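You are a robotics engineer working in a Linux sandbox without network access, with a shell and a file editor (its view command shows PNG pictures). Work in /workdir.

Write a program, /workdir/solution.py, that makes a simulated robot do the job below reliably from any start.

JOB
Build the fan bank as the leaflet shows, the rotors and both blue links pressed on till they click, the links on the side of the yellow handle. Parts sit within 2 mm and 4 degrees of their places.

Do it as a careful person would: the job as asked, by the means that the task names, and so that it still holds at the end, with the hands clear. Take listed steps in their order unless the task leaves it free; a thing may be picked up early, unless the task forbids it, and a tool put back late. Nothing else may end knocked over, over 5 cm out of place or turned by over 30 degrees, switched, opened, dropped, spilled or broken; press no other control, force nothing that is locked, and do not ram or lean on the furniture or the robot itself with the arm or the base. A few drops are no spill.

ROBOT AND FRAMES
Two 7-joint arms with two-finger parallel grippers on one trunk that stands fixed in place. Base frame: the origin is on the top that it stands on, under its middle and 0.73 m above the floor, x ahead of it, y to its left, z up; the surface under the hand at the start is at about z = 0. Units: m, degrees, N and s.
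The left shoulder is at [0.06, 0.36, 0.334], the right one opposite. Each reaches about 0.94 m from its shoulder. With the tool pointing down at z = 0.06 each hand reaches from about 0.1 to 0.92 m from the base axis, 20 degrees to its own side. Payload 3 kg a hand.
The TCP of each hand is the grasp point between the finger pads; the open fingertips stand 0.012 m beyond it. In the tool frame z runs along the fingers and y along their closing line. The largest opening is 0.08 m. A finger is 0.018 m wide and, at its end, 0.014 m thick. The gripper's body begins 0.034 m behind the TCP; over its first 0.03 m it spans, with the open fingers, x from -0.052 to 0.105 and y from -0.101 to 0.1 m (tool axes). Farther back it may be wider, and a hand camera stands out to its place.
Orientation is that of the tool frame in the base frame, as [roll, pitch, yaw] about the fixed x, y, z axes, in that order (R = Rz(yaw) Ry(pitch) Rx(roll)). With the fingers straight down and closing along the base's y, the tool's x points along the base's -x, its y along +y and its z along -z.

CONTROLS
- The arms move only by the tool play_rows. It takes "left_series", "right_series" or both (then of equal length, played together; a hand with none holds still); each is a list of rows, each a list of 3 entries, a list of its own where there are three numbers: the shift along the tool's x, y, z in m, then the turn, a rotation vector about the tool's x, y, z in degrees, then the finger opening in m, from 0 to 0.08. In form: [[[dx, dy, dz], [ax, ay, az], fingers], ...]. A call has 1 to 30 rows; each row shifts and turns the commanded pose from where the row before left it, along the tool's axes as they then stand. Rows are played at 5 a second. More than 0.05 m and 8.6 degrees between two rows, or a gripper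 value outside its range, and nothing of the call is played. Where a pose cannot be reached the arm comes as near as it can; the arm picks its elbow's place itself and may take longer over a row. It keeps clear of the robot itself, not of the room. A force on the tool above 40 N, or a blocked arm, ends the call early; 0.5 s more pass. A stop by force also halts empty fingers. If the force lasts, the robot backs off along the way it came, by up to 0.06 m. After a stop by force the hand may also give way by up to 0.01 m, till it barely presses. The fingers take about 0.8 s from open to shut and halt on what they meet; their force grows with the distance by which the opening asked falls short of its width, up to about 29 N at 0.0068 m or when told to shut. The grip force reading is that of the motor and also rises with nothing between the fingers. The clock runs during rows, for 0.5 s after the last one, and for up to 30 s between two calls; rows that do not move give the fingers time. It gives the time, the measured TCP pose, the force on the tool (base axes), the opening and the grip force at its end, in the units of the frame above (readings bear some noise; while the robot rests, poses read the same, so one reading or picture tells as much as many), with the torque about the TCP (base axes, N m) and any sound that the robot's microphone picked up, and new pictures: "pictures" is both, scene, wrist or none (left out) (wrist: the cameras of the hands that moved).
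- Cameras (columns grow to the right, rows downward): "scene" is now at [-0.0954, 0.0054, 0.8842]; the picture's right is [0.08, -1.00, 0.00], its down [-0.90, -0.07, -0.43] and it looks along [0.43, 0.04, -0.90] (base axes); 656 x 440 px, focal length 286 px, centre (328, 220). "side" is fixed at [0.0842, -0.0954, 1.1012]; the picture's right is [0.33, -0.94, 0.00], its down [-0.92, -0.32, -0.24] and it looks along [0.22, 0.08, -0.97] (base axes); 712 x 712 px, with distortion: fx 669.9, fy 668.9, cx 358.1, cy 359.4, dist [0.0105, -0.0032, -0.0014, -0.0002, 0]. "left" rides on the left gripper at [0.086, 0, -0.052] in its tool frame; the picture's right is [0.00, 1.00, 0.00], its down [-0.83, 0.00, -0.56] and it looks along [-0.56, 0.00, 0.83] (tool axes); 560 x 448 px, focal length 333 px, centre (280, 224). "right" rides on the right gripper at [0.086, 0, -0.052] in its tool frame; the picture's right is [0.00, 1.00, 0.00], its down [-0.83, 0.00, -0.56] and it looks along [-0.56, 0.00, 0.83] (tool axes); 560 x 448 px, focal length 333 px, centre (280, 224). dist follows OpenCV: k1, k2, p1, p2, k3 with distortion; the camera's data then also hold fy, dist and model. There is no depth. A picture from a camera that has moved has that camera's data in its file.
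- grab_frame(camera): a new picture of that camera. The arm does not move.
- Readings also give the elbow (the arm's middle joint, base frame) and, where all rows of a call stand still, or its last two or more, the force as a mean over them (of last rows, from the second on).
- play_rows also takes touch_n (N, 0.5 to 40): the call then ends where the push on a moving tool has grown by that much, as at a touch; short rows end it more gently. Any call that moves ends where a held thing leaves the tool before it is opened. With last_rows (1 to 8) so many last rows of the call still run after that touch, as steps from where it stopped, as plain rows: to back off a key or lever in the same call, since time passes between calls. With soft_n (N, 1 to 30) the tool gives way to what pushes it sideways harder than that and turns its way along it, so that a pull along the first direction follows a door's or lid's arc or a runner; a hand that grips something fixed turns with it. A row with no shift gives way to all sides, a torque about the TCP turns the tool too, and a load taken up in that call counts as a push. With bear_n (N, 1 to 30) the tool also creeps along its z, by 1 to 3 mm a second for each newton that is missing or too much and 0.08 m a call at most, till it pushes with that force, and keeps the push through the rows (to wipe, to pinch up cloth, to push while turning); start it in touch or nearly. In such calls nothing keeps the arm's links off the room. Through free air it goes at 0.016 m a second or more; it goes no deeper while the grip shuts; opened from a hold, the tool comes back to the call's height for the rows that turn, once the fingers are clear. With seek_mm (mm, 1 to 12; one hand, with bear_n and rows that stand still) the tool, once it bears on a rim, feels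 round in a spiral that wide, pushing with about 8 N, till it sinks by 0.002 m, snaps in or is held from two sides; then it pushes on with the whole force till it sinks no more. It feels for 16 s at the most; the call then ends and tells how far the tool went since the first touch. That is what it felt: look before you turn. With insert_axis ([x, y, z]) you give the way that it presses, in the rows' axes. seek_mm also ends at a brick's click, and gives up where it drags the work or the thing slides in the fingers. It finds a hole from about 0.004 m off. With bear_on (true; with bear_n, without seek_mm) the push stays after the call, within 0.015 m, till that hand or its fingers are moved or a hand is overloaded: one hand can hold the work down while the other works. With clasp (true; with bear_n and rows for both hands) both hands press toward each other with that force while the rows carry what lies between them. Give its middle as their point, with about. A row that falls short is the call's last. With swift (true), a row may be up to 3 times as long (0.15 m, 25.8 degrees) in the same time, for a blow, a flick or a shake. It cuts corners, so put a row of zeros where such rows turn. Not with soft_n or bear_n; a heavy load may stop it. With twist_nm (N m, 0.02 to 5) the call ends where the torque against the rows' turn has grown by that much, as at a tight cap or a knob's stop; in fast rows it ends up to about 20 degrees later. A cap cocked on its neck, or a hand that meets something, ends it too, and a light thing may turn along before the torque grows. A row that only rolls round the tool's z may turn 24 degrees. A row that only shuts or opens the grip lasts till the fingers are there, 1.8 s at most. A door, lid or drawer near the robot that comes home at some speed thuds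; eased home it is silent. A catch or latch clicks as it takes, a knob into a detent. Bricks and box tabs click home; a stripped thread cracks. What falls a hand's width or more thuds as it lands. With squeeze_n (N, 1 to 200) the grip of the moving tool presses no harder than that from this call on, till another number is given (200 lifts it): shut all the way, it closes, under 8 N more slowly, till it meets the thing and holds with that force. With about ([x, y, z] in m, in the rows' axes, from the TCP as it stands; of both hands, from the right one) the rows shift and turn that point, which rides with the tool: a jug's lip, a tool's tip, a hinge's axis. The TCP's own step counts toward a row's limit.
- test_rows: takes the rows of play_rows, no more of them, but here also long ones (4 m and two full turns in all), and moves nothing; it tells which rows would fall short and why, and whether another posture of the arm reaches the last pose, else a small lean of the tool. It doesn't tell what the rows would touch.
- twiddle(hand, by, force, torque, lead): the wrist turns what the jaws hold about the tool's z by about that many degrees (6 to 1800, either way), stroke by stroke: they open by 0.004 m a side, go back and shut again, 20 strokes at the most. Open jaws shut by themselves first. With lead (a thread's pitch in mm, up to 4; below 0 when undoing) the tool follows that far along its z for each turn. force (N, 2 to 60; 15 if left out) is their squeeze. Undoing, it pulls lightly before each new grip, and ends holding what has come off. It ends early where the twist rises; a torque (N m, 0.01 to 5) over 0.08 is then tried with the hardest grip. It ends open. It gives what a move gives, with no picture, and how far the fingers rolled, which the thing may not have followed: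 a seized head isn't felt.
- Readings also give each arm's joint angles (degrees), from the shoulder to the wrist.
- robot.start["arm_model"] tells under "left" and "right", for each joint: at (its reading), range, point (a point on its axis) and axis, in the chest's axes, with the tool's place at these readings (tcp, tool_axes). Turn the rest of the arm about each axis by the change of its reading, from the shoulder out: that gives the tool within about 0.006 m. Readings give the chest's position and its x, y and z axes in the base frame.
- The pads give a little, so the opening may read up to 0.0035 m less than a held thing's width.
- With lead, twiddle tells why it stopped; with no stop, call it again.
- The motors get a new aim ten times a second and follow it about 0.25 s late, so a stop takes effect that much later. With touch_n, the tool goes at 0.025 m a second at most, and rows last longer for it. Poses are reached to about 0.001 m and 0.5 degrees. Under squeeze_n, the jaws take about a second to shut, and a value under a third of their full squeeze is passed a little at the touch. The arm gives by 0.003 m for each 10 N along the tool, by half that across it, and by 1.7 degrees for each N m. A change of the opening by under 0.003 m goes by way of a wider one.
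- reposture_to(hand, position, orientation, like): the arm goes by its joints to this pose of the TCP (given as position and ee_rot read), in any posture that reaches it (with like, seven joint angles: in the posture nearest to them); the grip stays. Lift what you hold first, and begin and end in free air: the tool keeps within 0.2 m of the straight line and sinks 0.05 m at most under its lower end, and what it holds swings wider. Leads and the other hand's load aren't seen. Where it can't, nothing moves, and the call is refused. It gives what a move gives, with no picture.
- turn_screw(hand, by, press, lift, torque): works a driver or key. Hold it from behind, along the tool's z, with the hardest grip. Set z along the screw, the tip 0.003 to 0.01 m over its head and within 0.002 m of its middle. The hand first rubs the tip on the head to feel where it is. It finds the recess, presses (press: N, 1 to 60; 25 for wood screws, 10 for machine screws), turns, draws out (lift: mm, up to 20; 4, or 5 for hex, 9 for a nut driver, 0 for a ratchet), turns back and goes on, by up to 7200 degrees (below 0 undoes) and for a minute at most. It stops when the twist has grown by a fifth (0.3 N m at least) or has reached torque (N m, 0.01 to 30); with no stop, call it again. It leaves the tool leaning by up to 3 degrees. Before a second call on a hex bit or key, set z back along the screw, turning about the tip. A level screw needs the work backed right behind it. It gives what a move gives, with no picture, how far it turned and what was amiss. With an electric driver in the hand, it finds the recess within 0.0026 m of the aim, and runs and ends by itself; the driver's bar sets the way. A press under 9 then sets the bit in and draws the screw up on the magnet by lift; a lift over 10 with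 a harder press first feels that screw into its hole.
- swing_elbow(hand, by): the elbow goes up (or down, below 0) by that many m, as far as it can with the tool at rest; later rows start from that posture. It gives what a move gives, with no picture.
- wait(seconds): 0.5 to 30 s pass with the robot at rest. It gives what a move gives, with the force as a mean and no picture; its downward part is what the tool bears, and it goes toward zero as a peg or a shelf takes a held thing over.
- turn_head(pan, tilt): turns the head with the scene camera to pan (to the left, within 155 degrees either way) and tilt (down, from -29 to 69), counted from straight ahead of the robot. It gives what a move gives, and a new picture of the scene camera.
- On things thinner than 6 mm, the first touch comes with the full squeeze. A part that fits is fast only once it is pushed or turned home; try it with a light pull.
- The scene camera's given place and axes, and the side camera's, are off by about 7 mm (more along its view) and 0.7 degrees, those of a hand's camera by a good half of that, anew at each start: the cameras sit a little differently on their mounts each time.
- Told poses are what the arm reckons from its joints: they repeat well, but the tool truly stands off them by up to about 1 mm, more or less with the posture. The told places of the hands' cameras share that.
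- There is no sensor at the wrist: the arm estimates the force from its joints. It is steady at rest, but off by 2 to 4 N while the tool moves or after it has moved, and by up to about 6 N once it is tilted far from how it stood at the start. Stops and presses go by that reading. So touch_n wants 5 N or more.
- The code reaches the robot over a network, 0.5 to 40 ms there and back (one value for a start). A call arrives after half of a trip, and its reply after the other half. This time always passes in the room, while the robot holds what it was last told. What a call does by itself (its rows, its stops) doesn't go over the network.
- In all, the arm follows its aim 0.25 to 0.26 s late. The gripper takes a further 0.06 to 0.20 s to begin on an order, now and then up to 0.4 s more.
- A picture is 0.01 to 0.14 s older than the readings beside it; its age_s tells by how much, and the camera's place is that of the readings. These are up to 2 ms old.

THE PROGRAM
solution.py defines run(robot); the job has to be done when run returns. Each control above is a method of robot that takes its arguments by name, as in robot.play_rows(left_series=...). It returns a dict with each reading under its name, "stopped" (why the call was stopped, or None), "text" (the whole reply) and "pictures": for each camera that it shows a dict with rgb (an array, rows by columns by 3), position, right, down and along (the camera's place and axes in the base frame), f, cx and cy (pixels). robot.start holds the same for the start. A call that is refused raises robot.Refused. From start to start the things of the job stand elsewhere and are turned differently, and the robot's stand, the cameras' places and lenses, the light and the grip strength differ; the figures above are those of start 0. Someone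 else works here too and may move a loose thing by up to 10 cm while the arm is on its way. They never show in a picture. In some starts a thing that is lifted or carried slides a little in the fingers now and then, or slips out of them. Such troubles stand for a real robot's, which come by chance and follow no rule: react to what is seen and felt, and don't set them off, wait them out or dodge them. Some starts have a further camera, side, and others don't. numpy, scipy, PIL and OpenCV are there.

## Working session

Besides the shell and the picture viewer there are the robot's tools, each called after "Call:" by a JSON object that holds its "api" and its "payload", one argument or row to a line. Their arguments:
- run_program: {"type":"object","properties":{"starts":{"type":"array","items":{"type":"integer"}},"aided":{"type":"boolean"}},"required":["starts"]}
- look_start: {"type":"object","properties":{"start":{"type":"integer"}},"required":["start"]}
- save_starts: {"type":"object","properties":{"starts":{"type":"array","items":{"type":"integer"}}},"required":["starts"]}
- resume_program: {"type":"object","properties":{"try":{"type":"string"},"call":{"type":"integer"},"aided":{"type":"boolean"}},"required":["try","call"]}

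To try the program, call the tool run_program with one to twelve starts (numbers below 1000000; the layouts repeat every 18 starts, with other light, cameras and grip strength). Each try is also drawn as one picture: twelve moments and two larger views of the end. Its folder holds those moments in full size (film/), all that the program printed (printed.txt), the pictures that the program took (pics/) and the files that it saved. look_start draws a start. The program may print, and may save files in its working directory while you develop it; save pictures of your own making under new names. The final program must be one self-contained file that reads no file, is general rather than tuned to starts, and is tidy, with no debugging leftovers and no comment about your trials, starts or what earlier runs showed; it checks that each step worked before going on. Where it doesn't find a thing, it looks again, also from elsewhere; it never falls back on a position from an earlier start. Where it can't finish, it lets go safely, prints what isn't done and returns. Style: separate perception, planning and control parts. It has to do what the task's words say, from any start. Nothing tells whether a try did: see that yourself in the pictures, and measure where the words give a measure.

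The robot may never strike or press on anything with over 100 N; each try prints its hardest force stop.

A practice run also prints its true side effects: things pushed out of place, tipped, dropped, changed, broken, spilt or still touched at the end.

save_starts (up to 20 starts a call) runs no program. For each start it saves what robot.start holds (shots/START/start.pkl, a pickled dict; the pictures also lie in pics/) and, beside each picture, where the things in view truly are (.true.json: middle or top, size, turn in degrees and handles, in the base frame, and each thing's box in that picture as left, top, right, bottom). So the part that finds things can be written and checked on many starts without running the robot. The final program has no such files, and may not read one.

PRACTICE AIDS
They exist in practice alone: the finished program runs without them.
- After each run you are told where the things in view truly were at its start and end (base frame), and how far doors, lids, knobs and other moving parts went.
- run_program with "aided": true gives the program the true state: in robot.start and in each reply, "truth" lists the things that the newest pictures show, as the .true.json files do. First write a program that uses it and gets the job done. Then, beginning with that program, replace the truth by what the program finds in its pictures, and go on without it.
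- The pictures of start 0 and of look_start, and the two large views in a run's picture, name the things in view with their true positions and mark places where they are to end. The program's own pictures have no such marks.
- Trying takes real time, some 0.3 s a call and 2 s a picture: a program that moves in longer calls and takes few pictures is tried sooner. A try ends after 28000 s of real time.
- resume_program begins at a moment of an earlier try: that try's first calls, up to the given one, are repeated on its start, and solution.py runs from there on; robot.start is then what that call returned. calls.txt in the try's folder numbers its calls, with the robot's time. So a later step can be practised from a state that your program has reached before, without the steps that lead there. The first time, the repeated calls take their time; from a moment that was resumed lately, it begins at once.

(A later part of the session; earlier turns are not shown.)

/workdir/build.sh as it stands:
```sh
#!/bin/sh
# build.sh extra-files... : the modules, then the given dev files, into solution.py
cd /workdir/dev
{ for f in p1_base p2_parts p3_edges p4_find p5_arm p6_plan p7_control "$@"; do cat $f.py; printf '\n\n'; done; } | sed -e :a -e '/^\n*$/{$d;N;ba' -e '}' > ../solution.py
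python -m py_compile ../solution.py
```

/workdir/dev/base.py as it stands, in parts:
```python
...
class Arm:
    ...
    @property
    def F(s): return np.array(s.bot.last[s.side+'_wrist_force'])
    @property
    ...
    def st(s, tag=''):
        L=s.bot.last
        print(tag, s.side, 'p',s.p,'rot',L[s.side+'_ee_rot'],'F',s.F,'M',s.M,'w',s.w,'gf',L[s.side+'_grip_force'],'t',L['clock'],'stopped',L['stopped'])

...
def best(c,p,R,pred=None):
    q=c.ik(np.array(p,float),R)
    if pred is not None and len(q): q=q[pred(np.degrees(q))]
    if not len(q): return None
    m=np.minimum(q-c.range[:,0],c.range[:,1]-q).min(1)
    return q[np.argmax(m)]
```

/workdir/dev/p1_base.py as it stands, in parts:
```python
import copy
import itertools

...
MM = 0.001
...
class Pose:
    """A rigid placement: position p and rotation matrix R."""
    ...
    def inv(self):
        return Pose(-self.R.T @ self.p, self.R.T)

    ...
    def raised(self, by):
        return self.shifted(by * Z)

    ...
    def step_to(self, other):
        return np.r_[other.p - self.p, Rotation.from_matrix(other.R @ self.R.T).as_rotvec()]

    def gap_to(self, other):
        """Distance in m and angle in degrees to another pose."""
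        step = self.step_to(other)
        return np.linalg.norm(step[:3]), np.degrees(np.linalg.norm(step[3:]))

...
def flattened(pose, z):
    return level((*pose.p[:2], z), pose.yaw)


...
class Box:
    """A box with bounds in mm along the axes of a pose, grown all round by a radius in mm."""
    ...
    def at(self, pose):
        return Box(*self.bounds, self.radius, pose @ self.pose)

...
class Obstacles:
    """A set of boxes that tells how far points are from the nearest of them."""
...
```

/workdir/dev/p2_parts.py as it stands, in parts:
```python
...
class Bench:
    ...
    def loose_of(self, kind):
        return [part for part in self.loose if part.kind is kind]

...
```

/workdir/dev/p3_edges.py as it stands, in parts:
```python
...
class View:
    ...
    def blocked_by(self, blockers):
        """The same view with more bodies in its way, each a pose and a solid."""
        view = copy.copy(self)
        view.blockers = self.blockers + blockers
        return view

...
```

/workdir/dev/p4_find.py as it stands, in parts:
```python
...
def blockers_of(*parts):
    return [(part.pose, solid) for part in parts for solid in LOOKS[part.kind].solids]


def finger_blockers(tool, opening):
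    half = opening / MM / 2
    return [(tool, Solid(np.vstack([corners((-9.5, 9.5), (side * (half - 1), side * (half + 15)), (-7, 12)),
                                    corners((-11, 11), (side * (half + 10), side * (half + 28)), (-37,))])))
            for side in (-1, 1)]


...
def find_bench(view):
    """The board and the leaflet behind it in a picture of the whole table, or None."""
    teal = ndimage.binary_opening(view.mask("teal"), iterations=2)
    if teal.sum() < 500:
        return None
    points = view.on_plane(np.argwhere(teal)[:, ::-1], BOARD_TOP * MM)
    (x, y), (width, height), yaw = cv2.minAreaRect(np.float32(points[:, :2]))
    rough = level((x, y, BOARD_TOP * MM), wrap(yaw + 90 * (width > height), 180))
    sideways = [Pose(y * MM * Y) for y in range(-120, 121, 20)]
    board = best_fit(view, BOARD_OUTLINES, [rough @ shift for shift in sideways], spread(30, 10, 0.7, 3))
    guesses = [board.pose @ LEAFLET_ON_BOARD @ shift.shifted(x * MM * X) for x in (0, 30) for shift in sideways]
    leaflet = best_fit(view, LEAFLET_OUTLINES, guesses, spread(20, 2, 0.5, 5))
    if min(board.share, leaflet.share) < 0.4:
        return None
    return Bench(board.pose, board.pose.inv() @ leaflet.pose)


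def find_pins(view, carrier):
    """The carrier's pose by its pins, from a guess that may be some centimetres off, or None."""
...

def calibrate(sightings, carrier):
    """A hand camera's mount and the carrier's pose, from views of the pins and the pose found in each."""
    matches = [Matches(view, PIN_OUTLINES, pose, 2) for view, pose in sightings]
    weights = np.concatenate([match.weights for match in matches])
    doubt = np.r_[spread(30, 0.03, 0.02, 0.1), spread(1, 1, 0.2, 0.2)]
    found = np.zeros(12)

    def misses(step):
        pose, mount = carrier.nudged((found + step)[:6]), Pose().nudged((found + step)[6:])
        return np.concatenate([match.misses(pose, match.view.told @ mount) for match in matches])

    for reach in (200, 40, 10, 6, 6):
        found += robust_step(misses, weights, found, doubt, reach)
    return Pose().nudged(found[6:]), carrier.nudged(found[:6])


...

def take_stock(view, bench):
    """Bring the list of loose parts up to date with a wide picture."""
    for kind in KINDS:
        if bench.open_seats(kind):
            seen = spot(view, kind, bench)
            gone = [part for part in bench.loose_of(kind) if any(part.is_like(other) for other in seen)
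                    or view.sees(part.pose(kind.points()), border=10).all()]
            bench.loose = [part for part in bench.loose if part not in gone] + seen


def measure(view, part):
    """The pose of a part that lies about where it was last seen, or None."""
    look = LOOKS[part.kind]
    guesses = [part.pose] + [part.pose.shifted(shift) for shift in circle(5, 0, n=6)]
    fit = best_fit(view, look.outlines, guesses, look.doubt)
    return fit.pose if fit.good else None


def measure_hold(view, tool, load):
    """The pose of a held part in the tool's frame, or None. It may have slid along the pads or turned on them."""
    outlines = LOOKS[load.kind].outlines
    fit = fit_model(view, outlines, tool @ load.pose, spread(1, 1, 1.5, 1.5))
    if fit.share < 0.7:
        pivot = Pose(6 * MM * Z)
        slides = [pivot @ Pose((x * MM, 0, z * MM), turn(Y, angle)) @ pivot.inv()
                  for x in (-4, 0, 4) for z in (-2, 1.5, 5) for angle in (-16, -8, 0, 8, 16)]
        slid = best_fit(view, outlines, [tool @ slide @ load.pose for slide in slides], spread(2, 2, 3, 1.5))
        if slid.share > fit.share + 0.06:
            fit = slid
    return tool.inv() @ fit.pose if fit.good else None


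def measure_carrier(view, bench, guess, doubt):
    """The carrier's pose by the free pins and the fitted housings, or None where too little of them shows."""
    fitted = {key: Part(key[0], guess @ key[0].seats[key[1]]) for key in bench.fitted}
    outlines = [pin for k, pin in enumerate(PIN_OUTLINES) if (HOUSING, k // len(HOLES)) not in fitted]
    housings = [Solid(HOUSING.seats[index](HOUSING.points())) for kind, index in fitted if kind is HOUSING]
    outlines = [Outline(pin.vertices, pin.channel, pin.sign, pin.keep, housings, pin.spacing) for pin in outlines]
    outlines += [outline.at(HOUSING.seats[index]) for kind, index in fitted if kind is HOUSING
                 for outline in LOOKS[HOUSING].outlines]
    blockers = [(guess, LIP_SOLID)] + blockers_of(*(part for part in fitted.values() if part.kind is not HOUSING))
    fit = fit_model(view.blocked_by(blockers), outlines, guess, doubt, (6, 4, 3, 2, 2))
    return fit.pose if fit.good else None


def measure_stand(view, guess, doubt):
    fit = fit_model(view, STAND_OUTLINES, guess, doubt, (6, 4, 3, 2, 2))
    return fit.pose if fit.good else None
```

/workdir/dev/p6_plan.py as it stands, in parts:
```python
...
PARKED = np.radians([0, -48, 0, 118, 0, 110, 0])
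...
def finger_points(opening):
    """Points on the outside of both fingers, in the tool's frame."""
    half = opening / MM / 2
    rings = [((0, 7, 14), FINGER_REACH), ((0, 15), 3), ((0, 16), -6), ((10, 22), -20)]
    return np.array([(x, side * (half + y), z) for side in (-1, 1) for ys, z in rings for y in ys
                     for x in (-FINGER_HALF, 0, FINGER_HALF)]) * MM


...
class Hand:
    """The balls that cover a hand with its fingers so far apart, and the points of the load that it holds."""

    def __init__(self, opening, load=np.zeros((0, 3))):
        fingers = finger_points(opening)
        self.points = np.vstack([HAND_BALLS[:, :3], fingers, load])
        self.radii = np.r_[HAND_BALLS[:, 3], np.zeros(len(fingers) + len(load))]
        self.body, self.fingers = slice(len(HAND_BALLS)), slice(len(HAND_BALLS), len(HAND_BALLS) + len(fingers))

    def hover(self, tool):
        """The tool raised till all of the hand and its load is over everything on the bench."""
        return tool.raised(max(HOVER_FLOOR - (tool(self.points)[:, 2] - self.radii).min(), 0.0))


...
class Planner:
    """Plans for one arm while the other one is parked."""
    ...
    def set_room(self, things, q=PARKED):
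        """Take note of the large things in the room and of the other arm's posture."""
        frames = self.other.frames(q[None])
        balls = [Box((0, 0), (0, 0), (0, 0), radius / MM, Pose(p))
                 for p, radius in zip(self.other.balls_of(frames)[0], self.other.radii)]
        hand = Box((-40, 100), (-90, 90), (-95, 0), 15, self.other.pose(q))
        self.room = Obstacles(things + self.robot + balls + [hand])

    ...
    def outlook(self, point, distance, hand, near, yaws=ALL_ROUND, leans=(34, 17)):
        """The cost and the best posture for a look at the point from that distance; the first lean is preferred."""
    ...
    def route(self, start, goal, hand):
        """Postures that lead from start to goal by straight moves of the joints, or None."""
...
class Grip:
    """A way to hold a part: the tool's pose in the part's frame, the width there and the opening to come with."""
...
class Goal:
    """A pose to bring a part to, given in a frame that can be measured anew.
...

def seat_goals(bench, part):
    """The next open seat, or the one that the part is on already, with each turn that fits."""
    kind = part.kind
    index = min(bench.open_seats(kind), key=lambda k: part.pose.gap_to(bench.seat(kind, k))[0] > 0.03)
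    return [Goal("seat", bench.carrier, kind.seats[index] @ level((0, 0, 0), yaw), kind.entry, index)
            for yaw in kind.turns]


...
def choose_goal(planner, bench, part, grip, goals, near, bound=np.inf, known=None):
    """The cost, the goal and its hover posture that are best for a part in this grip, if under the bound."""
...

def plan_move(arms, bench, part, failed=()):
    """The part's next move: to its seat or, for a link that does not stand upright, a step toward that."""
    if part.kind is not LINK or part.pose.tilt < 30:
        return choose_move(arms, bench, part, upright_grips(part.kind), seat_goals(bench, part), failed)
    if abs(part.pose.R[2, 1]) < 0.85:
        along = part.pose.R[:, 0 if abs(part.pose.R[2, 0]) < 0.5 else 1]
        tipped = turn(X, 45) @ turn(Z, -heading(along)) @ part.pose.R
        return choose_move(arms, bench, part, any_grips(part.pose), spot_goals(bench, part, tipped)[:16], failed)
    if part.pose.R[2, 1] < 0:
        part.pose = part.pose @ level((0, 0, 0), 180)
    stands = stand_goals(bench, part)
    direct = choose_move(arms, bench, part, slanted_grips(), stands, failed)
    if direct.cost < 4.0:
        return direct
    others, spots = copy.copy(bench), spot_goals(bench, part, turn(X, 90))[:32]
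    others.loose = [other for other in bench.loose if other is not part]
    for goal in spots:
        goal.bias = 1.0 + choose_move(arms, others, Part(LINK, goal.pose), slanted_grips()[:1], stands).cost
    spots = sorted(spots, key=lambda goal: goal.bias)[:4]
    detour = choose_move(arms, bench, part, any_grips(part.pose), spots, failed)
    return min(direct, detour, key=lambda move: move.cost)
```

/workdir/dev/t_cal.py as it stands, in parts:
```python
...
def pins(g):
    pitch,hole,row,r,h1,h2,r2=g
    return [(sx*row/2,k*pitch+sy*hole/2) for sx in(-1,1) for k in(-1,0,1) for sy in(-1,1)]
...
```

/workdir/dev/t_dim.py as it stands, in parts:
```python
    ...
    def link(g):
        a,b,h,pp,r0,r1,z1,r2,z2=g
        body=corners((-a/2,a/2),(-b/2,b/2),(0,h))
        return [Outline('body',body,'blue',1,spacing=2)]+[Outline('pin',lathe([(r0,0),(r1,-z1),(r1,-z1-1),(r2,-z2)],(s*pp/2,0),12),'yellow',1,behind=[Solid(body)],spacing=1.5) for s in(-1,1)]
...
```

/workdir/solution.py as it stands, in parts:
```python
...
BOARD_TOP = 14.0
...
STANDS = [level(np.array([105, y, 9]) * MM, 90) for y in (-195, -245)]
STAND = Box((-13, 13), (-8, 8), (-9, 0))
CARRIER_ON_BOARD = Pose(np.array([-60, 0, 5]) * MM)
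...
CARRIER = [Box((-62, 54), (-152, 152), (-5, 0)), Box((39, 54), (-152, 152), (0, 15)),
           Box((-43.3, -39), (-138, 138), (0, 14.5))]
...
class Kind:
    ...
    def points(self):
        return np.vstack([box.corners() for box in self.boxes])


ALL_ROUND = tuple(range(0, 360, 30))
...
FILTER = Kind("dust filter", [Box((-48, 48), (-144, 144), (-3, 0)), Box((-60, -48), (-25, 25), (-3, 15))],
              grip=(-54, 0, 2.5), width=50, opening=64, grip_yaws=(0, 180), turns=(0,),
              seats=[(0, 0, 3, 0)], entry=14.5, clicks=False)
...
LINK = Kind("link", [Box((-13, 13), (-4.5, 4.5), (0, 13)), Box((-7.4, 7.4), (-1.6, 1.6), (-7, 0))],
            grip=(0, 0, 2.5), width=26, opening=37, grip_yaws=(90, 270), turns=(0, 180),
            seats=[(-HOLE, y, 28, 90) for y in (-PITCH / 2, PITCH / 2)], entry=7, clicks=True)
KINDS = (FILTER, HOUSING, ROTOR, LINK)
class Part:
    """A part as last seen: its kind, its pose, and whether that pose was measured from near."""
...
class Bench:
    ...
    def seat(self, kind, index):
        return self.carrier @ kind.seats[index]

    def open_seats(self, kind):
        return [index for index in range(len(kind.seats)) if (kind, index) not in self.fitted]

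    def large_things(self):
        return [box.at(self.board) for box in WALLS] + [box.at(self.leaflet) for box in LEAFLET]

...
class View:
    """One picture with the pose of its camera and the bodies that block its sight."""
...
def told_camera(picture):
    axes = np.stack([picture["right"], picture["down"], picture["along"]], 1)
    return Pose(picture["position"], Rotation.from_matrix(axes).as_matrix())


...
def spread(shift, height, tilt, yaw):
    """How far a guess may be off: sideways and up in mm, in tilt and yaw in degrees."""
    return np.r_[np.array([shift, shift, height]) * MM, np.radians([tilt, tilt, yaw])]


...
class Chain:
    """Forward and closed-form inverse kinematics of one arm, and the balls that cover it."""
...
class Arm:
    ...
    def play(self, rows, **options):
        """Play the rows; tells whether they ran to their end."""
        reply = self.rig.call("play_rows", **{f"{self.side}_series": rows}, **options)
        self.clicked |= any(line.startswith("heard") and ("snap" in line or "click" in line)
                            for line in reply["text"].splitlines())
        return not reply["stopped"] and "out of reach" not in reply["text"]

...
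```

```bash
cd /workdir && cat > dev/p7_control.py <<'E'
# ======================================================================================
# Control: the arms
# ======================================================================================

TOUCH = 7.0                      # N; the lightest push that the arm's own estimate tells from free motion
GIVE = 0.3 * MM                  # by how much the arm gives for each newton


class Trouble(Exception):
    """A step did not work; the bench has to be looked at afresh."""


class Rig:
    """The robot's controls, with its latest readings."""

    def __init__(self, robot):
        self.robot, self.readings = robot, dict(robot.start)
        self.clicks = 0

    def call(self, control, **arguments):
        try:
            reply = getattr(self.robot, control)(**arguments)
        except self.robot.Refused as refusal:
            return {"stopped": f"refused: {refusal}", "text": ""}
        self.readings.update(reply)
        self.clicks += any(line.startswith("heard") and ("snap" in line or "click" in line)
                           for line in reply["text"].splitlines())
        return reply

    def picture(self, camera):
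        return self.call("grab_frame", camera=camera)["pictures"][camera]


class Arm:
    """One arm: its moves, its fingers and its camera."""

    def __init__(self, rig, side):
        self.rig, self.side = rig, side
        chest = Pose(rig.readings["chest position"], np.array(rig.readings["chest axes"]).T)
        self.chain = Chain(rig.readings["arm_model"][side], chest)
        self.planner = None
        self.opening = min(self.width, 0.08)
        self.mount = Pose()          # the camera's true pose in the frame of its told one
        self.load = None             # the part in the fingers, with its pose in the tool's frame

    def reading(self, name):
        return self.rig.readings[f"{self.side}_{name}"]

    @property
    def pose(self):
        R = Rotation.from_euler("xyz", self.reading("ee_rot"), degrees=True).as_matrix()
        return Pose(self.reading("position"), R)

    @property
    def height(self):
        return self.reading("position")[2]

    @property
    def joints(self):
        return np.radians(self.reading("joint angles"))

    @property
    def width(self):
        return self.reading("width")

    @property
    def hand(self):
        if self.load is None:
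            return Hand(self.opening)
        return Hand(self.width, self.load.pose(self.load.kind.points()))

    def look(self):
        picture = self.rig.picture(self.side)
        return View(picture, told_camera(picture) @ self.mount, finger_blockers(self.pose, self.width))

    def play(self, rows, **options):
        """Play the rows; tells whether they ran to their end."""
        reply = self.rig.call("play_rows", **{f"{self.side}_series": rows}, **options)
        self.check_load()
        return not reply["stopped"] and "out of reach" not in reply["text"]

    def check_load(self):
        if self.load and self.width < 4 * MM:
            name, self.load = self.load.kind.name, None
            raise Trouble(f"the {name} slipped out of the fingers")

    def rest(self, rows=1, **options):
        return self.play([[[0, 0, 0], [0, 0, 0], self.opening]] * rows, **options)

    def set_fingers(self, opening):
        if opening != self.opening:
            self.opening = opening
            self.rest(2)

    def grasp(self, part, width):
        """Shut the fingers on a part; tells whether what they meet is as wide as it should be."""
        self.set_fingers(0.0)
        if -3.5 * MM < self.width - width < 1.5 * MM:
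            self.load = Part(part.kind, self.pose.inv() @ part.pose)
        return self.load is not None

    def let_go(self, opening):
        self.load = None
        self.set_fingers(opening)

    def glide(self, target, stride=0.015, **options):
        """Move the tool along a straight line; tells whether it got there."""
        R, step = self.pose.R, self.pose.step_to(target)
        distance, angle = self.pose.gap_to(target)
        count = int(np.clip(np.ceil(max(distance / stride, angle / 5)), 1, 30))
        twist, rows = R.T @ step[3:] / count, []
        for _ in range(count):
            rows.append([(R.T @ step[:3] / count).tolist(), np.degrees(twist).tolist(), self.opening])
            R = R @ Rotation.from_rotvec(twist).as_matrix()
        return self.play(rows, **options)

    def settle(self, target):
        """Bring the tool to a nearby pose in free air, correcting till the readings agree."""
        for _ in range(4):
            distance, angle = self.pose.gap_to(target)
            if (distance < 0.35 * MM and angle < 0.2) or not self.glide(target):
                break
        if self.pose.gap_to(target)[0] > 2 * MM:
            self.planner.shunned.append(self.joints)
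            raise Trouble(f"the {self.side} hand was held up")

    def sink(self, height, force=TOUCH, stride=2.5 * MM):
        """Feel straight down to that height; tells how far over it the tool has come to rest.

        The force estimate also jumps in free air, so a touch counts only where a second push gets no farther.
        """
        for _ in range(4):
            before = self.height
            if self.glide(self.pose.raised(height - before), stride, touch_n=force) or before - self.height < MM:
                break
        return self.height - height

    def rise(self):
        """Lift the hand straight up till it is over everything on the bench."""
        high = self.hand.hover(self.pose)
        if high.p[2] - self.height > 3 * MM:
            self.glide(high, stride=0.01)

    def travel(self, goal):
        """Go through free air to the posture goal."""
        self.rise()
        way = self.planner.route(self.joints, goal, self.hand)
        if way is None:
            self.planner.shunned.append(goal)
            raise Trouble(f"the {self.side} arm has no free way")
        for end in way:
            start = self.joints
            count = int(np.degrees(np.abs(end - start).max()) / 50 + 0.99)
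            for q in np.linspace(start, end, count + 1)[1:]:
                self.swing(q)
        self.rest()

    def swing(self, q):
        tool = self.chain.pose(q)
        reply = self.rig.call("reposture_to", hand=self.side, position=tool.p.tolist(), like=np.degrees(q).tolist(),
                              orientation=Rotation.from_matrix(tool.R).as_euler("xyz", degrees=True).tolist())
        if reply["stopped"]:
            self.rest(3)
            self.planner.shunned.append(q)
            raise Trouble(f"the {self.side} arm did not get through: {reply['stopped']}")
        self.check_load()
E
cat > dev/p8_job.py <<'E'
# ======================================================================================
# Control: looking over the bench
# ======================================================================================

START_HEIGHT = 0.42
UNSEEN = Box((200, 1500), (-1500, 1500), (-500, 320))      # where things may stand before they have been seen
HEAD_TURNS = ((0, 62), (-20, 62), (20, 62), (0, 50))

# The tool's yaws and leans to choose from and the distance, for each look at the pins.
PIN_LOOKS = (((0,), (25,), 0.23), ((-60, -75, -90, -105), (0, 12), 0.2), ((150, 165, 180, 195, 210), (0, 12), 0.2),
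             ((60, 75, 90, 105), (0, 12), 0.2), ((0,), (0,), 0.19),
             ((-30, -45), (12, 25), 0.21), ((30, 45), (12, 25), 0.21))

# Points in the board's frame over which the table is searched, in mm.
SEARCH_POINTS = ((80, -300), (-120, -300), (-30, 0), (-120, 300), (80, 300), (0, 480), (-270, 150), (-270, -150),
                 (0, -480), (100, 0), (260, 350), (260, -350), (-280, 450), (-280, -450))


class Unfinished(Exception):
    """The job cannot go on."""


class Station:
    """Both arms at the bench: one works while the other is parked."""

    def __init__(self, robot):
        self.rig = Rig(robot)
        self.arms = left, right = Arm(self.rig, "left"), Arm(self.rig, "right")
        left.planner, right.planner = Planner(left.chain, right.chain), Planner(right.chain, left.chain)
        self.arm, self.bench = right, None

    def biases(self, change=0.3):
        return {arm: change * (arm is not self.arm) for arm in self.arms}

    def use(self, arm):
        if arm is not self.arm:
            self.arm.travel(PARKED)
            self.arm = arm
        return arm

    def prepare(self):
        """Find the bench, calibrate both hand cameras on the carrier's pins and find the parts."""
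        for arm in self.arms:
            arm.glide(arm.pose.raised(START_HEIGHT - arm.height), stride=0.03)
        for arm, other in (self.arms, self.arms[::-1]):
            arm.planner.set_room([UNSEEN], other.joints)
            arm.travel(PARKED)
        self.find_bench()
        for arm, y in zip(self.arms[::-1], (-0.3, 0.3)):
            self.calibrate(self.use(arm))
            self.look_over(self.bench.board((-0.02, y, 0)), 0.42)
        self.look_over(self.bench.board((0.02, 0, 0)), 0.38)

    def find_bench(self):
        for pan, tilt in HEAD_TURNS:
            self.bench = find_bench(View(self.rig.picture("scene")))
            if self.bench:
                return self.note_room()
            self.rig.call("turn_head", pan=pan, tilt=tilt)
        raise Unfinished("the work board and the leaflet are not to be seen")

    def note_room(self):
        for arm in self.arms:
            arm.planner.set_room(self.bench.large_things())

    def calibrate(self, arm):
        bench, sightings = self.bench, []
        for yaws, leans, distance in PIN_LOOKS:
            options = [(*arm.planner.outlook(bench.carrier((0, y, 0)), distance, arm.hand, arm.joints, yaws, leans), y)
                       for y in (0, -0.05, 0.05)]
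            cost, q, _ = min(options, key=lambda option: option[0] + 3 * abs(option[2]))
            if cost < 1.3 and len(sightings) < 5:
                try:
                    arm.travel(q)
                except Trouble as trouble:
                    print(trouble)
                view = arm.look()
                pose = find_pins(view, bench.carrier)
                sightings += [(view, pose)] if pose else []
        if len(sightings) < 2:
            raise Unfinished("the carrier's pins are not to be seen")
        arm.mount, carrier = calibrate(sightings, bench.carrier)
        bench.board = flattened(carrier @ CARRIER_ON_BOARD.inv(), BOARD_TOP * MM)
        self.note_room()

    def view_of(self, point, distance, leans=(17, 34)):
        """A picture of the point from about that distance, by the arm that gets there best."""
        yaws = np.array(ALL_ROUND) + self.arm.planner.random.uniform(-15, 15)
        options = [(*arm.planner.outlook(point, distance, arm.hand, arm.joints, yaws, leans), arm, bias)
                   for arm, bias in self.biases(0.6).items()]
        _, q, arm, _ = min(options, key=lambda option: option[0] + option[3])
        if q is not None:
            try:
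                self.use(arm).travel(q)
            except Trouble as trouble:
                print(trouble)
        return self.arm.look()

    def look_over(self, point, distance, kinds=KINDS, leans=(17, 34)):
        take_stock(self.view_of(point, distance, leans), self.bench, kinds)

    def search(self, kind):
        """Look over the table, stretch by stretch, till a loose part of that kind turns up."""
        for distance, point in itertools.product((0.33, 0.24), SEARCH_POINTS):
            self.look_over(self.bench.board(np.array([*point, 0]) * MM), distance, [kind])
            if self.bench.loose_of(kind):
                return
        raise Unfinished(f"no loose {kind.name} is to be found")


# ======================================================================================
# Control: the job
# ======================================================================================

MOST_MOVES = 45
NEAR = 3.5 * MM                  # how far over first contact the last look is taken
WIDE_DOUBT, NARROW_DOUBT = spread(3, 1, 0.3, 0.7), spread(0.6, 0.4, 0.1, 0.2)


class Job(Station):
    """Fits the parts in the leaflet's order, one move at a time."""

    def __init__(self, robot):
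        super().__init__(robot)
        self.failed = []             # tool poses at which a grip did not work

    def work(self):
        self.prepare()
        for _ in range(MOST_MOVES):
            kind = next((kind for kind in KINDS if self.bench.open_seats(kind)), None)
            if kind is None and self.inspect():
                return
            try:
                if kind:
                    self.move(self.next_part(kind))
            except Trouble as trouble:
                print(trouble)
                self.recover()
        raise Unfinished("too many moves went wrong")

    def next_part(self, kind):
        """The loose part of that kind to go on with. A link is seen from near first, to tell how it lies."""
        bench = self.bench
        if not bench.loose_of(kind):
            self.search(kind)
        part = min(bench.loose_of(kind), key=lambda part: urgency(bench, part, self.arm.pose, self.failed))
        if kind is LINK:
            self.look_over(part.pose.p, 0.15, [LINK], leans=(34, 25, 17))
            near = [link for link in bench.loose_of(LINK) if link.pose.gap_to(part.pose)[0] < 0.04]
            if not near:
                raise Trouble("the link is not where it was seen")
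            part = min(near, key=lambda link: link.pose.gap_to(part.pose)[0])
        return part

    def move(self, part):
        """Take a part and bring it to its goal or, failing that, back to where it lay."""
        plan = self.approach(part)
        self.take(part, plan.grip)
        if part.kind.clicks and is_started(self.bench, part):
            goal = min(plan.goals, key=lambda goal: goal.pose.gap_to(part.pose)[1])
            self.press(goal.pose @ plan.grip.tool, part.kind)
            return self.release(goal, plan.grip)
        back = [Goal("spot", part.pose, Pose(), 0.0)]
        for goals in (plan.goals, plan.goals, plan.goals, back, back):
            try:
                return self.release(self.put(goals, plan.grip), plan.grip)
            except Trouble as trouble:
                if self.arm.load is None:
                    raise
                print(trouble)
                if goals is back:
                    self.failed.append(part.pose @ plan.grip.tool)
        raise Trouble(f"the {part.kind.name} has nowhere to go")

    def approach(self, part):
        """Hover over a part, planning anew while it is found to lie otherwise than thought."""
        for _ in range(4):
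            plan = plan_move(self.biases(), self.bench, part, self.failed)
            if plan.arm is None:
                self.failed.append(part.pose)
                raise Trouble(f"there is no way to take the {part.kind.name}")
            arm = self.use(plan.arm)
            arm.set_fingers(plan.grip.opening)
            arm.travel(plan.posture)
            distance, angle = self.remeasure(part)
            if distance < 4 * MM and angle < 5:
                return plan
        raise Trouble(f"the {part.kind.name} does not keep its place")

    def remeasure(self, part):
        """Bring a part's pose up to date; tells by what distance and angle it has changed."""
        pose = measure(self.arm.look(), part)
        if pose is None:
            self.bench.loose.remove(part)
            self.failed.append(self.arm.pose)
            raise Trouble(f"the {part.kind.name} is not where it was seen")
        change, part.pose = part.gap_to(pose), pose
        return change

    def take(self, part, grip):
        arm = self.arm
        low = part.pose @ grip.tool
        over = part.pose(part.kind.points())[:, 2].max() - low(finger_points(grip.opening))[:, 2].min() + NEAR
        arm.settle(arm.hand.hover(low))
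        blocked = arm.sink(low.p[2] + over, stride=5 * MM) > 2 * MM
        if not blocked:
            if self.remeasure(part)[0] > 4 * MM:
                raise Trouble(f"the {part.kind.name} has moved")
            low = part.pose @ grip.tool
            arm.settle(low.raised(over))
            blocked = arm.sink(low.p[2]) > 2 * MM
        if blocked or not arm.grasp(part, grip.width):
            self.failed.append(low)
            arm.set_fingers(grip.opening)
            raise Trouble(f"the fingers did not get hold of the {part.kind.name}")
        self.bench.loose.remove(part)

    def put(self, goals, grip):
        """Bring the load to the best of the goals and set it down there; gives that goal."""
        arm, kind = self.arm, self.arm.load.kind
        arm.rise()
        arm.load.pose = measure_hold(arm.look(), arm.pose, arm.load) or arm.load.pose
        held = Grip(arm.load.pose.inv(), grip.width, grip.opening, 0.0)
        _, goal, q = choose_goal(arm.planner, self.bench, arm.load, held, goals, arm.joints)
        if goal is None:
            raise Trouble(f"there is no way to set the {kind.name} down")
        arm.travel(q)
        low = self.aim(goal, WIDE_DOUBT)
        arm.settle(arm.hand.hover(low))
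        if goal.place != "spot":
            over = goal.entry + NEAR
            if arm.sink(low.p[2] + over, stride=5 * MM) > 2 * MM:
                raise Trouble(f"something is in the way of the {kind.name}")
            low = self.aim(goal, NARROW_DOUBT)
            arm.settle(low.raised(over))
        if goal.place == "seat":
            self.press(low, kind)
        elif arm.sink(low.p[2] - 5 * MM) > 8 * MM and goal.place == "stand":
            raise Trouble("the link did not go into the stand")
        return goal

    def aim(self, goal, doubt):
        """Measure the load and its goal in one picture; gives the tool pose that brings the one to the other."""
        arm, load = self.arm, self.arm.load
        view = arm.look()
        load.pose = measure_hold(view, arm.pose, load) or load.pose
        view = view.blocked_by(blockers_of(Part(load.kind, arm.pose @ load.pose)))
        if goal.place == "seat":
            goal.frame = measure_carrier(view, self.bench, goal.frame, doubt) or goal.frame
        elif goal.place == "stand":
            goal.frame = measure_stand(view, goal.frame, doubt) or goal.frame
        return goal.pose @ load.pose.inv()

    def press(self, low, kind):
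        """Push the load down to the tool pose low, harder each time, till it is home."""
        arm, clicks = self.arm, self.rig.clicks
        for force in (TOUCH, 14.0, 22.0):
            arm.sink(low.p[2] - 3 * MM - GIVE * force, force)
            left = arm.height - low.p[2]
            if self.rig.clicks > clicks if kind.clicks else left < 1.5 * MM:
                return
            if left > 0.6 * kind.entry:
                break
        if left > 1.0 * MM:
            raise Trouble(f"the {kind.name} stopped {left / MM:.0f} mm over its seat")

    def release(self, goal, grip):
        """Let the load go, rise and see whether it stays at its goal."""
        arm, bench = self.arm, self.bench
        part = Part(arm.load.kind, arm.pose @ arm.load.pose)
        arm.let_go(grip.opening)
        arm.rise()
        if goal.place == "seat" and is_seated(arm.look(), bench, part.kind, goal.index, goal.frame):
            bench.fitted[part.kind, goal.index] = Part(part.kind, bench.seat(part.kind, goal.index))
        else:
            bench.loose.append(part)
            if goal.place == "seat":
                raise Trouble(f"the {part.kind.name} does not sit right")

    def recover(self):
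        """Empty the hand gently, lift it and look at the stretch of table where it was."""
        point = self.arm.pose.p * [1, 1, 0]
        self.empty_hand()
        self.look_over(point, 0.3)

    def empty_hand(self):
        arm = self.arm
        with contextlib.suppress(Trouble):
            if arm.load:
                arm.sink(0.0, stride=5 * MM)
        arm.let_go(max(arm.width + 0.01, arm.opening) if arm.opening == 0 else arm.opening)
        arm.rise()

    def inspect(self):
        """See from above whether all is still in its seat; what is not counts as loose again."""
        bench = self.bench
        for kind, index in [key for key in bench.fitted if key[0] is not FILTER]:
            if not any(is_seated(view, bench, kind, index, bench.carrier) for view in self.views_of_seat(index)):
                del bench.fitted[kind, index]
        return all(not bench.open_seats(kind) for kind in KINDS)

    def finish(self):
        """Leave both hands empty and parked, and tell what is not done."""
        if self.bench:
            self.empty_hand()
            with contextlib.suppress(Trouble):
                self.arm.travel(PARKED)
        for kind in KINDS:
            missing = len(self.bench.open_seats(kind) if self.bench else kind.seats)
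            if missing:
                print(f"Not done: {missing} of {len(kind.seats)} {kind.name} not fitted.")


def run(robot):
    job = Job(robot)
    try:
        job.work()
        print("The fan bank is built.")
    except (Unfinished, Trouble) as reason:
        print(f"Stopping: {reason}.")
    job.finish()
E
python - <<'E'
p='/workdir/dev/p8_job.py'; s=open(p).read()
s=s.replace('''        bench = self.bench
        for kind, index in [key for key in bench.fitted if key[0] is not FILTER]:
            if not any(is_seated(view, bench, kind, index, bench.carrier) for view in self.views_of_seat(index)):
                del bench.fitted[kind, index]
        return all(not bench.open_seats(kind) for kind in KINDS)
''','''        bench = self.bench
        doubtful = [key for key in bench.fitted if key[0] is not FILTER]
        for y, distance in ((0, 0.24), (-0.06, 0.17), (0.06, 0.17)):
            if doubtful:
                view = self.view_of(bench.carrier((0, y, 0.028)), distance, leans=(34, 17))
                doubtful = [key for key in doubtful if not is_seated(view, bench, *key, bench.carrier)]
        for key in doubtful:
            del bench.fitted[key]
        if doubtful:
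            self.look_over(bench.carrier.p, 0.3)
        return not doubtful
''')
open(p,'w').write(s)
p='/workdir/dev/p1_base.py'; s=open(p).read()
s=s.replace("import copy\n","import contextlib\nimport copy\n"); open(p,'w').write(s)
p='/workdir/dev/p4_find.py'; s=open(p).read()
s=s.replace('''def take_stock(view, bench):
    """Bring the list of loose parts up to date with a wide picture."""
    for kind in KINDS:''','''def take_stock(view, bench, kinds):
    """Bring the list of loose parts of these kinds up to date with a picture."""
    for kind in kinds:''')
s+='''

def is_seated(view, bench, kind, index, carrier):
    """Whether a picture shows a part of that kind in its seat on the carrier, which is about where it is said."""
    part = Part(kind, carrier @ kind.seats[index])
    others = copy.copy(bench)
    others.fitted = {key: other for key, other in bench.fitted.items() if key != (kind, index)}
    hidden = [] if kind is FILTER else blockers_of(part)
    carrier = measure_carrier(view.blocked_by(hidden), others, carrier, spread(1, 0.7, 0.2, 0.4)) or carrier
    on_top = [other for other in bench.fitted.values() if KINDS.index(other.kind) > KINDS.index(kind)]
    part.pose = carrier @ kind.seats[index]
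    pose = measure(view.blocked_by(blockers_of(*on_top)), part)
    return pose is not None and np.all(np.less(part.gap_to(pose), (2 * MM, 4)))
'''
open(p,'w').write(s)
p='/workdir/dev/p6_plan.py'; s=open(p).read()
s=s.replace('''def seat_goals(bench, part):''','''def urgency(bench, part, tool, failed):
    """Sorts the parts of one kind: first what lies on the carrier or a stand, last what has given trouble."""
    point = part.pose.p
    places = [box.at(bench.carrier) for box in CARRIER] + [STAND.at(bench.board @ stand) for stand in STANDS]
    begun = Obstacles(places).distance(point * [1, 1, 0] + BOARD_TOP * MM * Z) < 0.005
    troubles = sum(np.linalg.norm((pose.p - point)[:2]) < 0.02 for pose in failed)
    return 0.3 * troubles - begun + np.linalg.norm(point - tool.p)


def is_started(bench, part):
    """Whether a part stands in an open seat, so far down that it may have clicked."""
    return any(np.all(np.less(part.gap_to(bench.seat(part.kind, index)), (0.6 * part.kind.entry, 12)))
               and np.linalg.norm((part.pose.p - bench.seat(part.kind, index).p)[:2]) < 3 * MM
               for index in bench.open_seats(part.kind))


def seat_goals(bench, part):''')
open(p,'w').write(s)
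E
cat > dev/dbg.py <<'E'
import pickle,time
np.set_printoptions(precision=2,suppress=True,linewidth=200)
def ps(p): return 'None' if p is None else '%s %s'%((p.p*1000).round(1),Rotation.from_matrix(p.R).as_euler('xyz',degrees=True).round(1))
class D: n=0; job=None; share=0; calls=0
def log(*a): print('[%d %.0fs]'%(D.calls,D.job.rig.readings['clock'] if D.job else 0),*a)
def hook(owner,name,after=None,before=None):
    g=globals(); f=g[name] if owner is None else getattr(owner,name)
    def w(*a,**k):
        if before: before(*a,**k)
        r=f(*a,**k)
        if after: after(r,*a,**k)
        return r
    if owner is None: g[name]=w
    else: setattr(owner,name,w)
def _call(r,rig,control,**k):
    D.calls+=1
    t=[l for l in r['text'].splitlines() if l.startswith(('heard','stopped','refused')) or 'out of reach' in l]
    if r.get('stopped') and not t: t=[r['stopped']]
    t=[l for l in t if 'as much as was asked' not in l]
    if t: log('   !',control,' | '.join(t)[:230])
    if 'truth' in r and r['truth']: D.truth=r['truth']
hook(Rig,'call',_call)
def pp(p): return None if p is None else (p.p,p.R)
def _look(v,arm):
    D.n+=1; b=D.job.bench
    pickle.dump(dict(rgb=v.rgb,position=v.told.p,right=v.told.R[:,0],down=v.told.R[:,1],along=v.told.R[:,2],f=v.focal[0],cx=v.centre[0]+.5,cy=v.centre[1]+.5,
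        tool=pp(arm.pose),w=arm.width,mount=pp(arm.mount),side=arm.side,load=arm.load and (KINDS.index(arm.load.kind),pp(arm.load.pose)),q=arm.joints,
        board=pp(b.board),leaf=pp(b.leaflet_on_board),loose=[(KINDS.index(p.kind),pp(p.pose)) for p in b.loose],fitted=[(KINDS.index(k),i) for k,i in b.fitted],
        truth=arm.rig.readings.get('truth')),open('v%03d.pkl'%D.n,'wb'))
hook(Arm,'look',_look)
hook(Job,'__init__',lambda r,j,robot: setattr(D,'job',j))
def _fit(r,*a,**k): D.share=r.share
hook(None,'fit_model',_fit); hook(None,'best_fit',_fit)
def near_truth(kind,pose):
    T=[t for t in D.job.rig.readings.get('truth') or [] if kind.name.split()[-1] in t['name']]
    if not T or pose is None: return ''
    t=min(T,key=lambda t:np.linalg.norm(pose.p-t['centre'])); return '  TRUE %s y%s t%s'%(np.array(t['centre'])*1000,t.get('yaw'),t.get('tilt'))
def dp(a,b): return 'None' if b is None else 'd%s %s'%((a.step_to(b)[:3]*1000).round(1),np.degrees(a.step_to(b)[3:]).round(1))
hook(None,'measure',lambda r,v,p: log('  v%d measure'%D.n,p.kind.name,ps(r),dp(p.pose,r),'%.2f'%D.share,near_truth(p.kind,r)))
hook(None,'measure_hold',lambda r,v,t,l: log('  v%d hold'%D.n,dp(l.pose,r),'%.2f'%D.share))
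hook(None,'measure_carrier',lambda r,v,b,g,d: log('  v%d carrier'%D.n,dp(g,r),'%.2f'%D.share))
hook(None,'measure_stand',lambda r,v,g,d: log('  v%d stand'%D.n,dp(g,r),'%.2f'%D.share))
hook(None,'calibrate',lambda r,s,c: log('calib',len(s),'mount',ps(r[0]),'carrier',ps(r[1])))
hook(None,'take_stock',lambda r,v,b,k: log('v%d stock'%D.n,' '.join('%s(%d,%d,%d/t%d)'%(p.kind.name.split()[-1][0].upper(),*(p.pose.p*1000),p.pose.tilt) for p in b.loose)))
def _plan(m,arms,b,part,failed=()):
    if m.arm: t=part.pose@m.grip.tool; log('PLAN',part.kind.name,ps(part.pose),m.arm.side,'cost %.1f lean %d open %d'%(m.cost,np.degrees(np.arcsin(t.R[2,0])),m.grip.opening*1000),m.goals[0].place,np.degrees(m.posture).round().astype(int))
hook(None,'plan_move',_plan)
hook(Arm,'sink',lambda r,a,h,force=7,stride=0: log('    sink to %.1f F%d left %.1f'%(h*1000,force,r*1000),'F',np.array(a.reading('wrist_force'))))
hook(Arm,'grasp',lambda r,a,p,w: log('    grasp',r,'%.1f'%(a.width*1000),a.reading('grip_force')))
hook(Job,'press',lambda r,j,low,k: log('    pressed',k.name,'left %.1f'%((j.arm.height-low.p[2])*1000),dp(low,j.arm.pose)))
hook(None,'is_seated',lambda r,v,b,k,i,c: log('  SEATED' if r else '  NOT SEATED',k.name,i))
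E
./build.sh p8_job dbg; wc -l solution.py
```

```text
1850 solution.py
```

Call:
{"api": "run_program", "payload": {
  "starts": [0],
  "aided": true
}}

```text
start 0: the program ran to its end; ended at 636 s after 587 calls; force stops 1, the hardest at 40 N; side effects: none; picture: runs/010_start0/film.png
truly, at the start (base frame, m): dust filter middle [0.446, -0.015, 0.032], turned -90.0 degrees; fan housing middle [0.192, 0.234, 0.023], turned 23.0 degrees; fan housing middle [0.351, 0.384, 0.027], turned -101.0 degrees; fan housing middle [0.383, 0.248, 0.027], turned -21.0 degrees; pink rotor middle [0.28, -0.24, 0.024], turned -90.0 degrees; pink rotor middle [0.28, -0.36, 0.024], turned -90.0 degrees; pink rotor middle [0.405, -0.35, 0.024], turned -90.0 degrees; blue link middle [0.442, -0.42, 0.019], turned 162.0 degrees; blue link middle [0.39, -0.203, 0.019], turned -150.0 degrees; fan leaflet middle [0.63, -0.015, 0.133], turned -90.0 degrees; teal work board middle [0.36, -0.015, 0.012], turned -90.0 degrees; fan carrier middle [0.296, -0.015, 0.024], turned -90.0 degrees
truly, at the end (base frame, m): dust filter middle [0.294, -0.014, 0.028], turned -90.0 degrees; fan housing middle [0.299, -0.109, 0.035], turned 90.0 degrees; fan housing middle [0.3, 0.08, 0.035], turned -90.0 degrees; fan housing middle [0.299, -0.014, 0.035], turned 0.0 degrees; pink rotor middle [0.299, -0.109, 0.036], turned -60.0 degrees; pink rotor middle [0.299, -0.014, 0.036], turned -60.0 degrees; pink rotor middle [0.3, 0.08, 0.036], turned -90.0 degrees; blue link middle [0.258, -0.061, 0.05], turned 90.0 degrees; blue link middle [0.258, 0.033, 0.05], turned -90.0 degrees
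2  0.3 90.2] d[-0.2 -0.6 -0.3] [-0.2 -1.1  0.6] 0.90   TRUE [258.  33.  50.] y-90.0 t0
[577 622s]   SEATED link 1
[581 626s]   v94 carrier d[-0.4  1.1  0.1] [ 0.1 -0.1 -0.4] 0.87
[581 626s]   v94 measure housing [ 298.6 -109.3   47. ] [ 0.1 -0.3 -0.3] d[ 0.1 -0.6  0. ] [ 0.  -0.2  0.2] 0.88   TRUE [ 299. -109.   35.] y90.0 t0
[581 626s]   SEATED housing 0
[581 626s]   v94 carrier d[-0.4  0.9  0.7] [-0.  -0.  -0.4] 0.84
[581 626s]   v94 measure housing [299.2 -14.8  46.8] [-0.3 -0.5 -0.4] d[-0.2  0.1 -0.9] [-0.3 -0.5  0.1] 0.90   TRUE [299. -14.  35.] y0.0 t0
[581 626s]   SEATED housing 1
[581 626s]   v94 carrier d[-0.5  0.8  0.2] [-0.1 -0.  -0.3] 0.86
[581 626s]   v94 measure housing [300.2  79.4  47.1] [ 0.2  0.1 -0.3] d[ 0.3  0.4 -0. ] [0.3 0.1 0.1] 0.88   TRUE [300.  80.  35.] y-90.0 t0
[581 626s]   SEATED housing 2
[581 626s]   v94 carrier d[-0.4  0.9  0.6] [-0.  -0.1 -0.4] 0.85
[581 626s]   v94 measure rotor [ 298.6 -109.7   45.3] [ 1.5 -0.  -0.4] d[ 0.  -0.8 -1.3] [ 1.5 -0.   0. ] 0.92   TRUE [ 299. -109.   36.] y-60.0 t0
[581 626s]   SEATED rotor 0
[581 626s]   v94 carrier d[-0.4  0.9  0.6] [-0.  -0.1 -0.4] 0.85
[581 626s]   v94 measure rotor [299.2 -14.8  44.9] [ 0.1 -0.1 -0.4] d[-0.1  0.1 -1.6] [ 0.1 -0.1 -0. ] 0.87   TRUE [299. -14.  36.] y-60.0 t0
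[581 626s]   SEATED rotor 1
[581 626s]   v94 carrier d[-0.4  0.9  0.6] [-0.  -0.1 -0.4] 0.85
[581 626s]   v94 measure rotor [300.1  79.6  46.1] [-0.2  0.1 -0.4] d[ 0.1  0.5 -0.5] [-0.2  0.2 -0. ] 0.93   TRUE [300.  80.  36.] y-90.0 t0
[581 626s]   SEATED rotor 2
[581 626s]   v94 carrier d[-0.4  0.9  0.6] [-0.  -0.1 -0.4] 0.85
[581 626s]   v94 measure link [256.9 -61.8  47.3] [ 4.   0.4 88.6] d[-0.8 -0.3 -0.3] [-0.3  4.1 -0.9] 0.68   TRUE [258. -61.  50.] y90.0 t0
[581 626s]   NOT SEATED link 0
[581 626s]   v94 carrier d[-0.4  0.9  0.6] [-0.  -0.1 -0.4] 0.85
[581 626s]   v94 measure link [257.4  31.9  47.3] [ 3.9 -0.  90.4] d[-1.  -0.6 -0.2] [0.  4.  0.9] 0.71   TRUE [258.  33.  50.] y-90.0 t0
[581 626s]   NOT SEATED link 1
[584 631s]   v95 carrier d[-0.4  0.5  0.3] [ 0.1 -0.2 -0.3] 0.81
[584 631s]   v95 measure link [257.8 -62.2  46.6] [ 0.   0.2 89.9] d[ 0.2 -0.  -0.5] [-0.3  0.3  0.3] 0.94   TRUE [258. -61.  50.] y90.0 t0
[584 631s]   SEATED link 0
[584 631s]   v95 carrier d[-0.4  0.5  0.3] [ 0.1 -0.2 -0.3] 0.81
[584 631s]   v95 measure link [259.1  32.1  47.2] [-0.4 -0.3 86. ] d[ 0.8  0.3 -0.1] [ 0.2 -0.1 -3.6] 0.59   TRUE [258.  33.  50.] y-90.0 t0
[584 631s]   SEATED link 1
The fan bank is built.
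```

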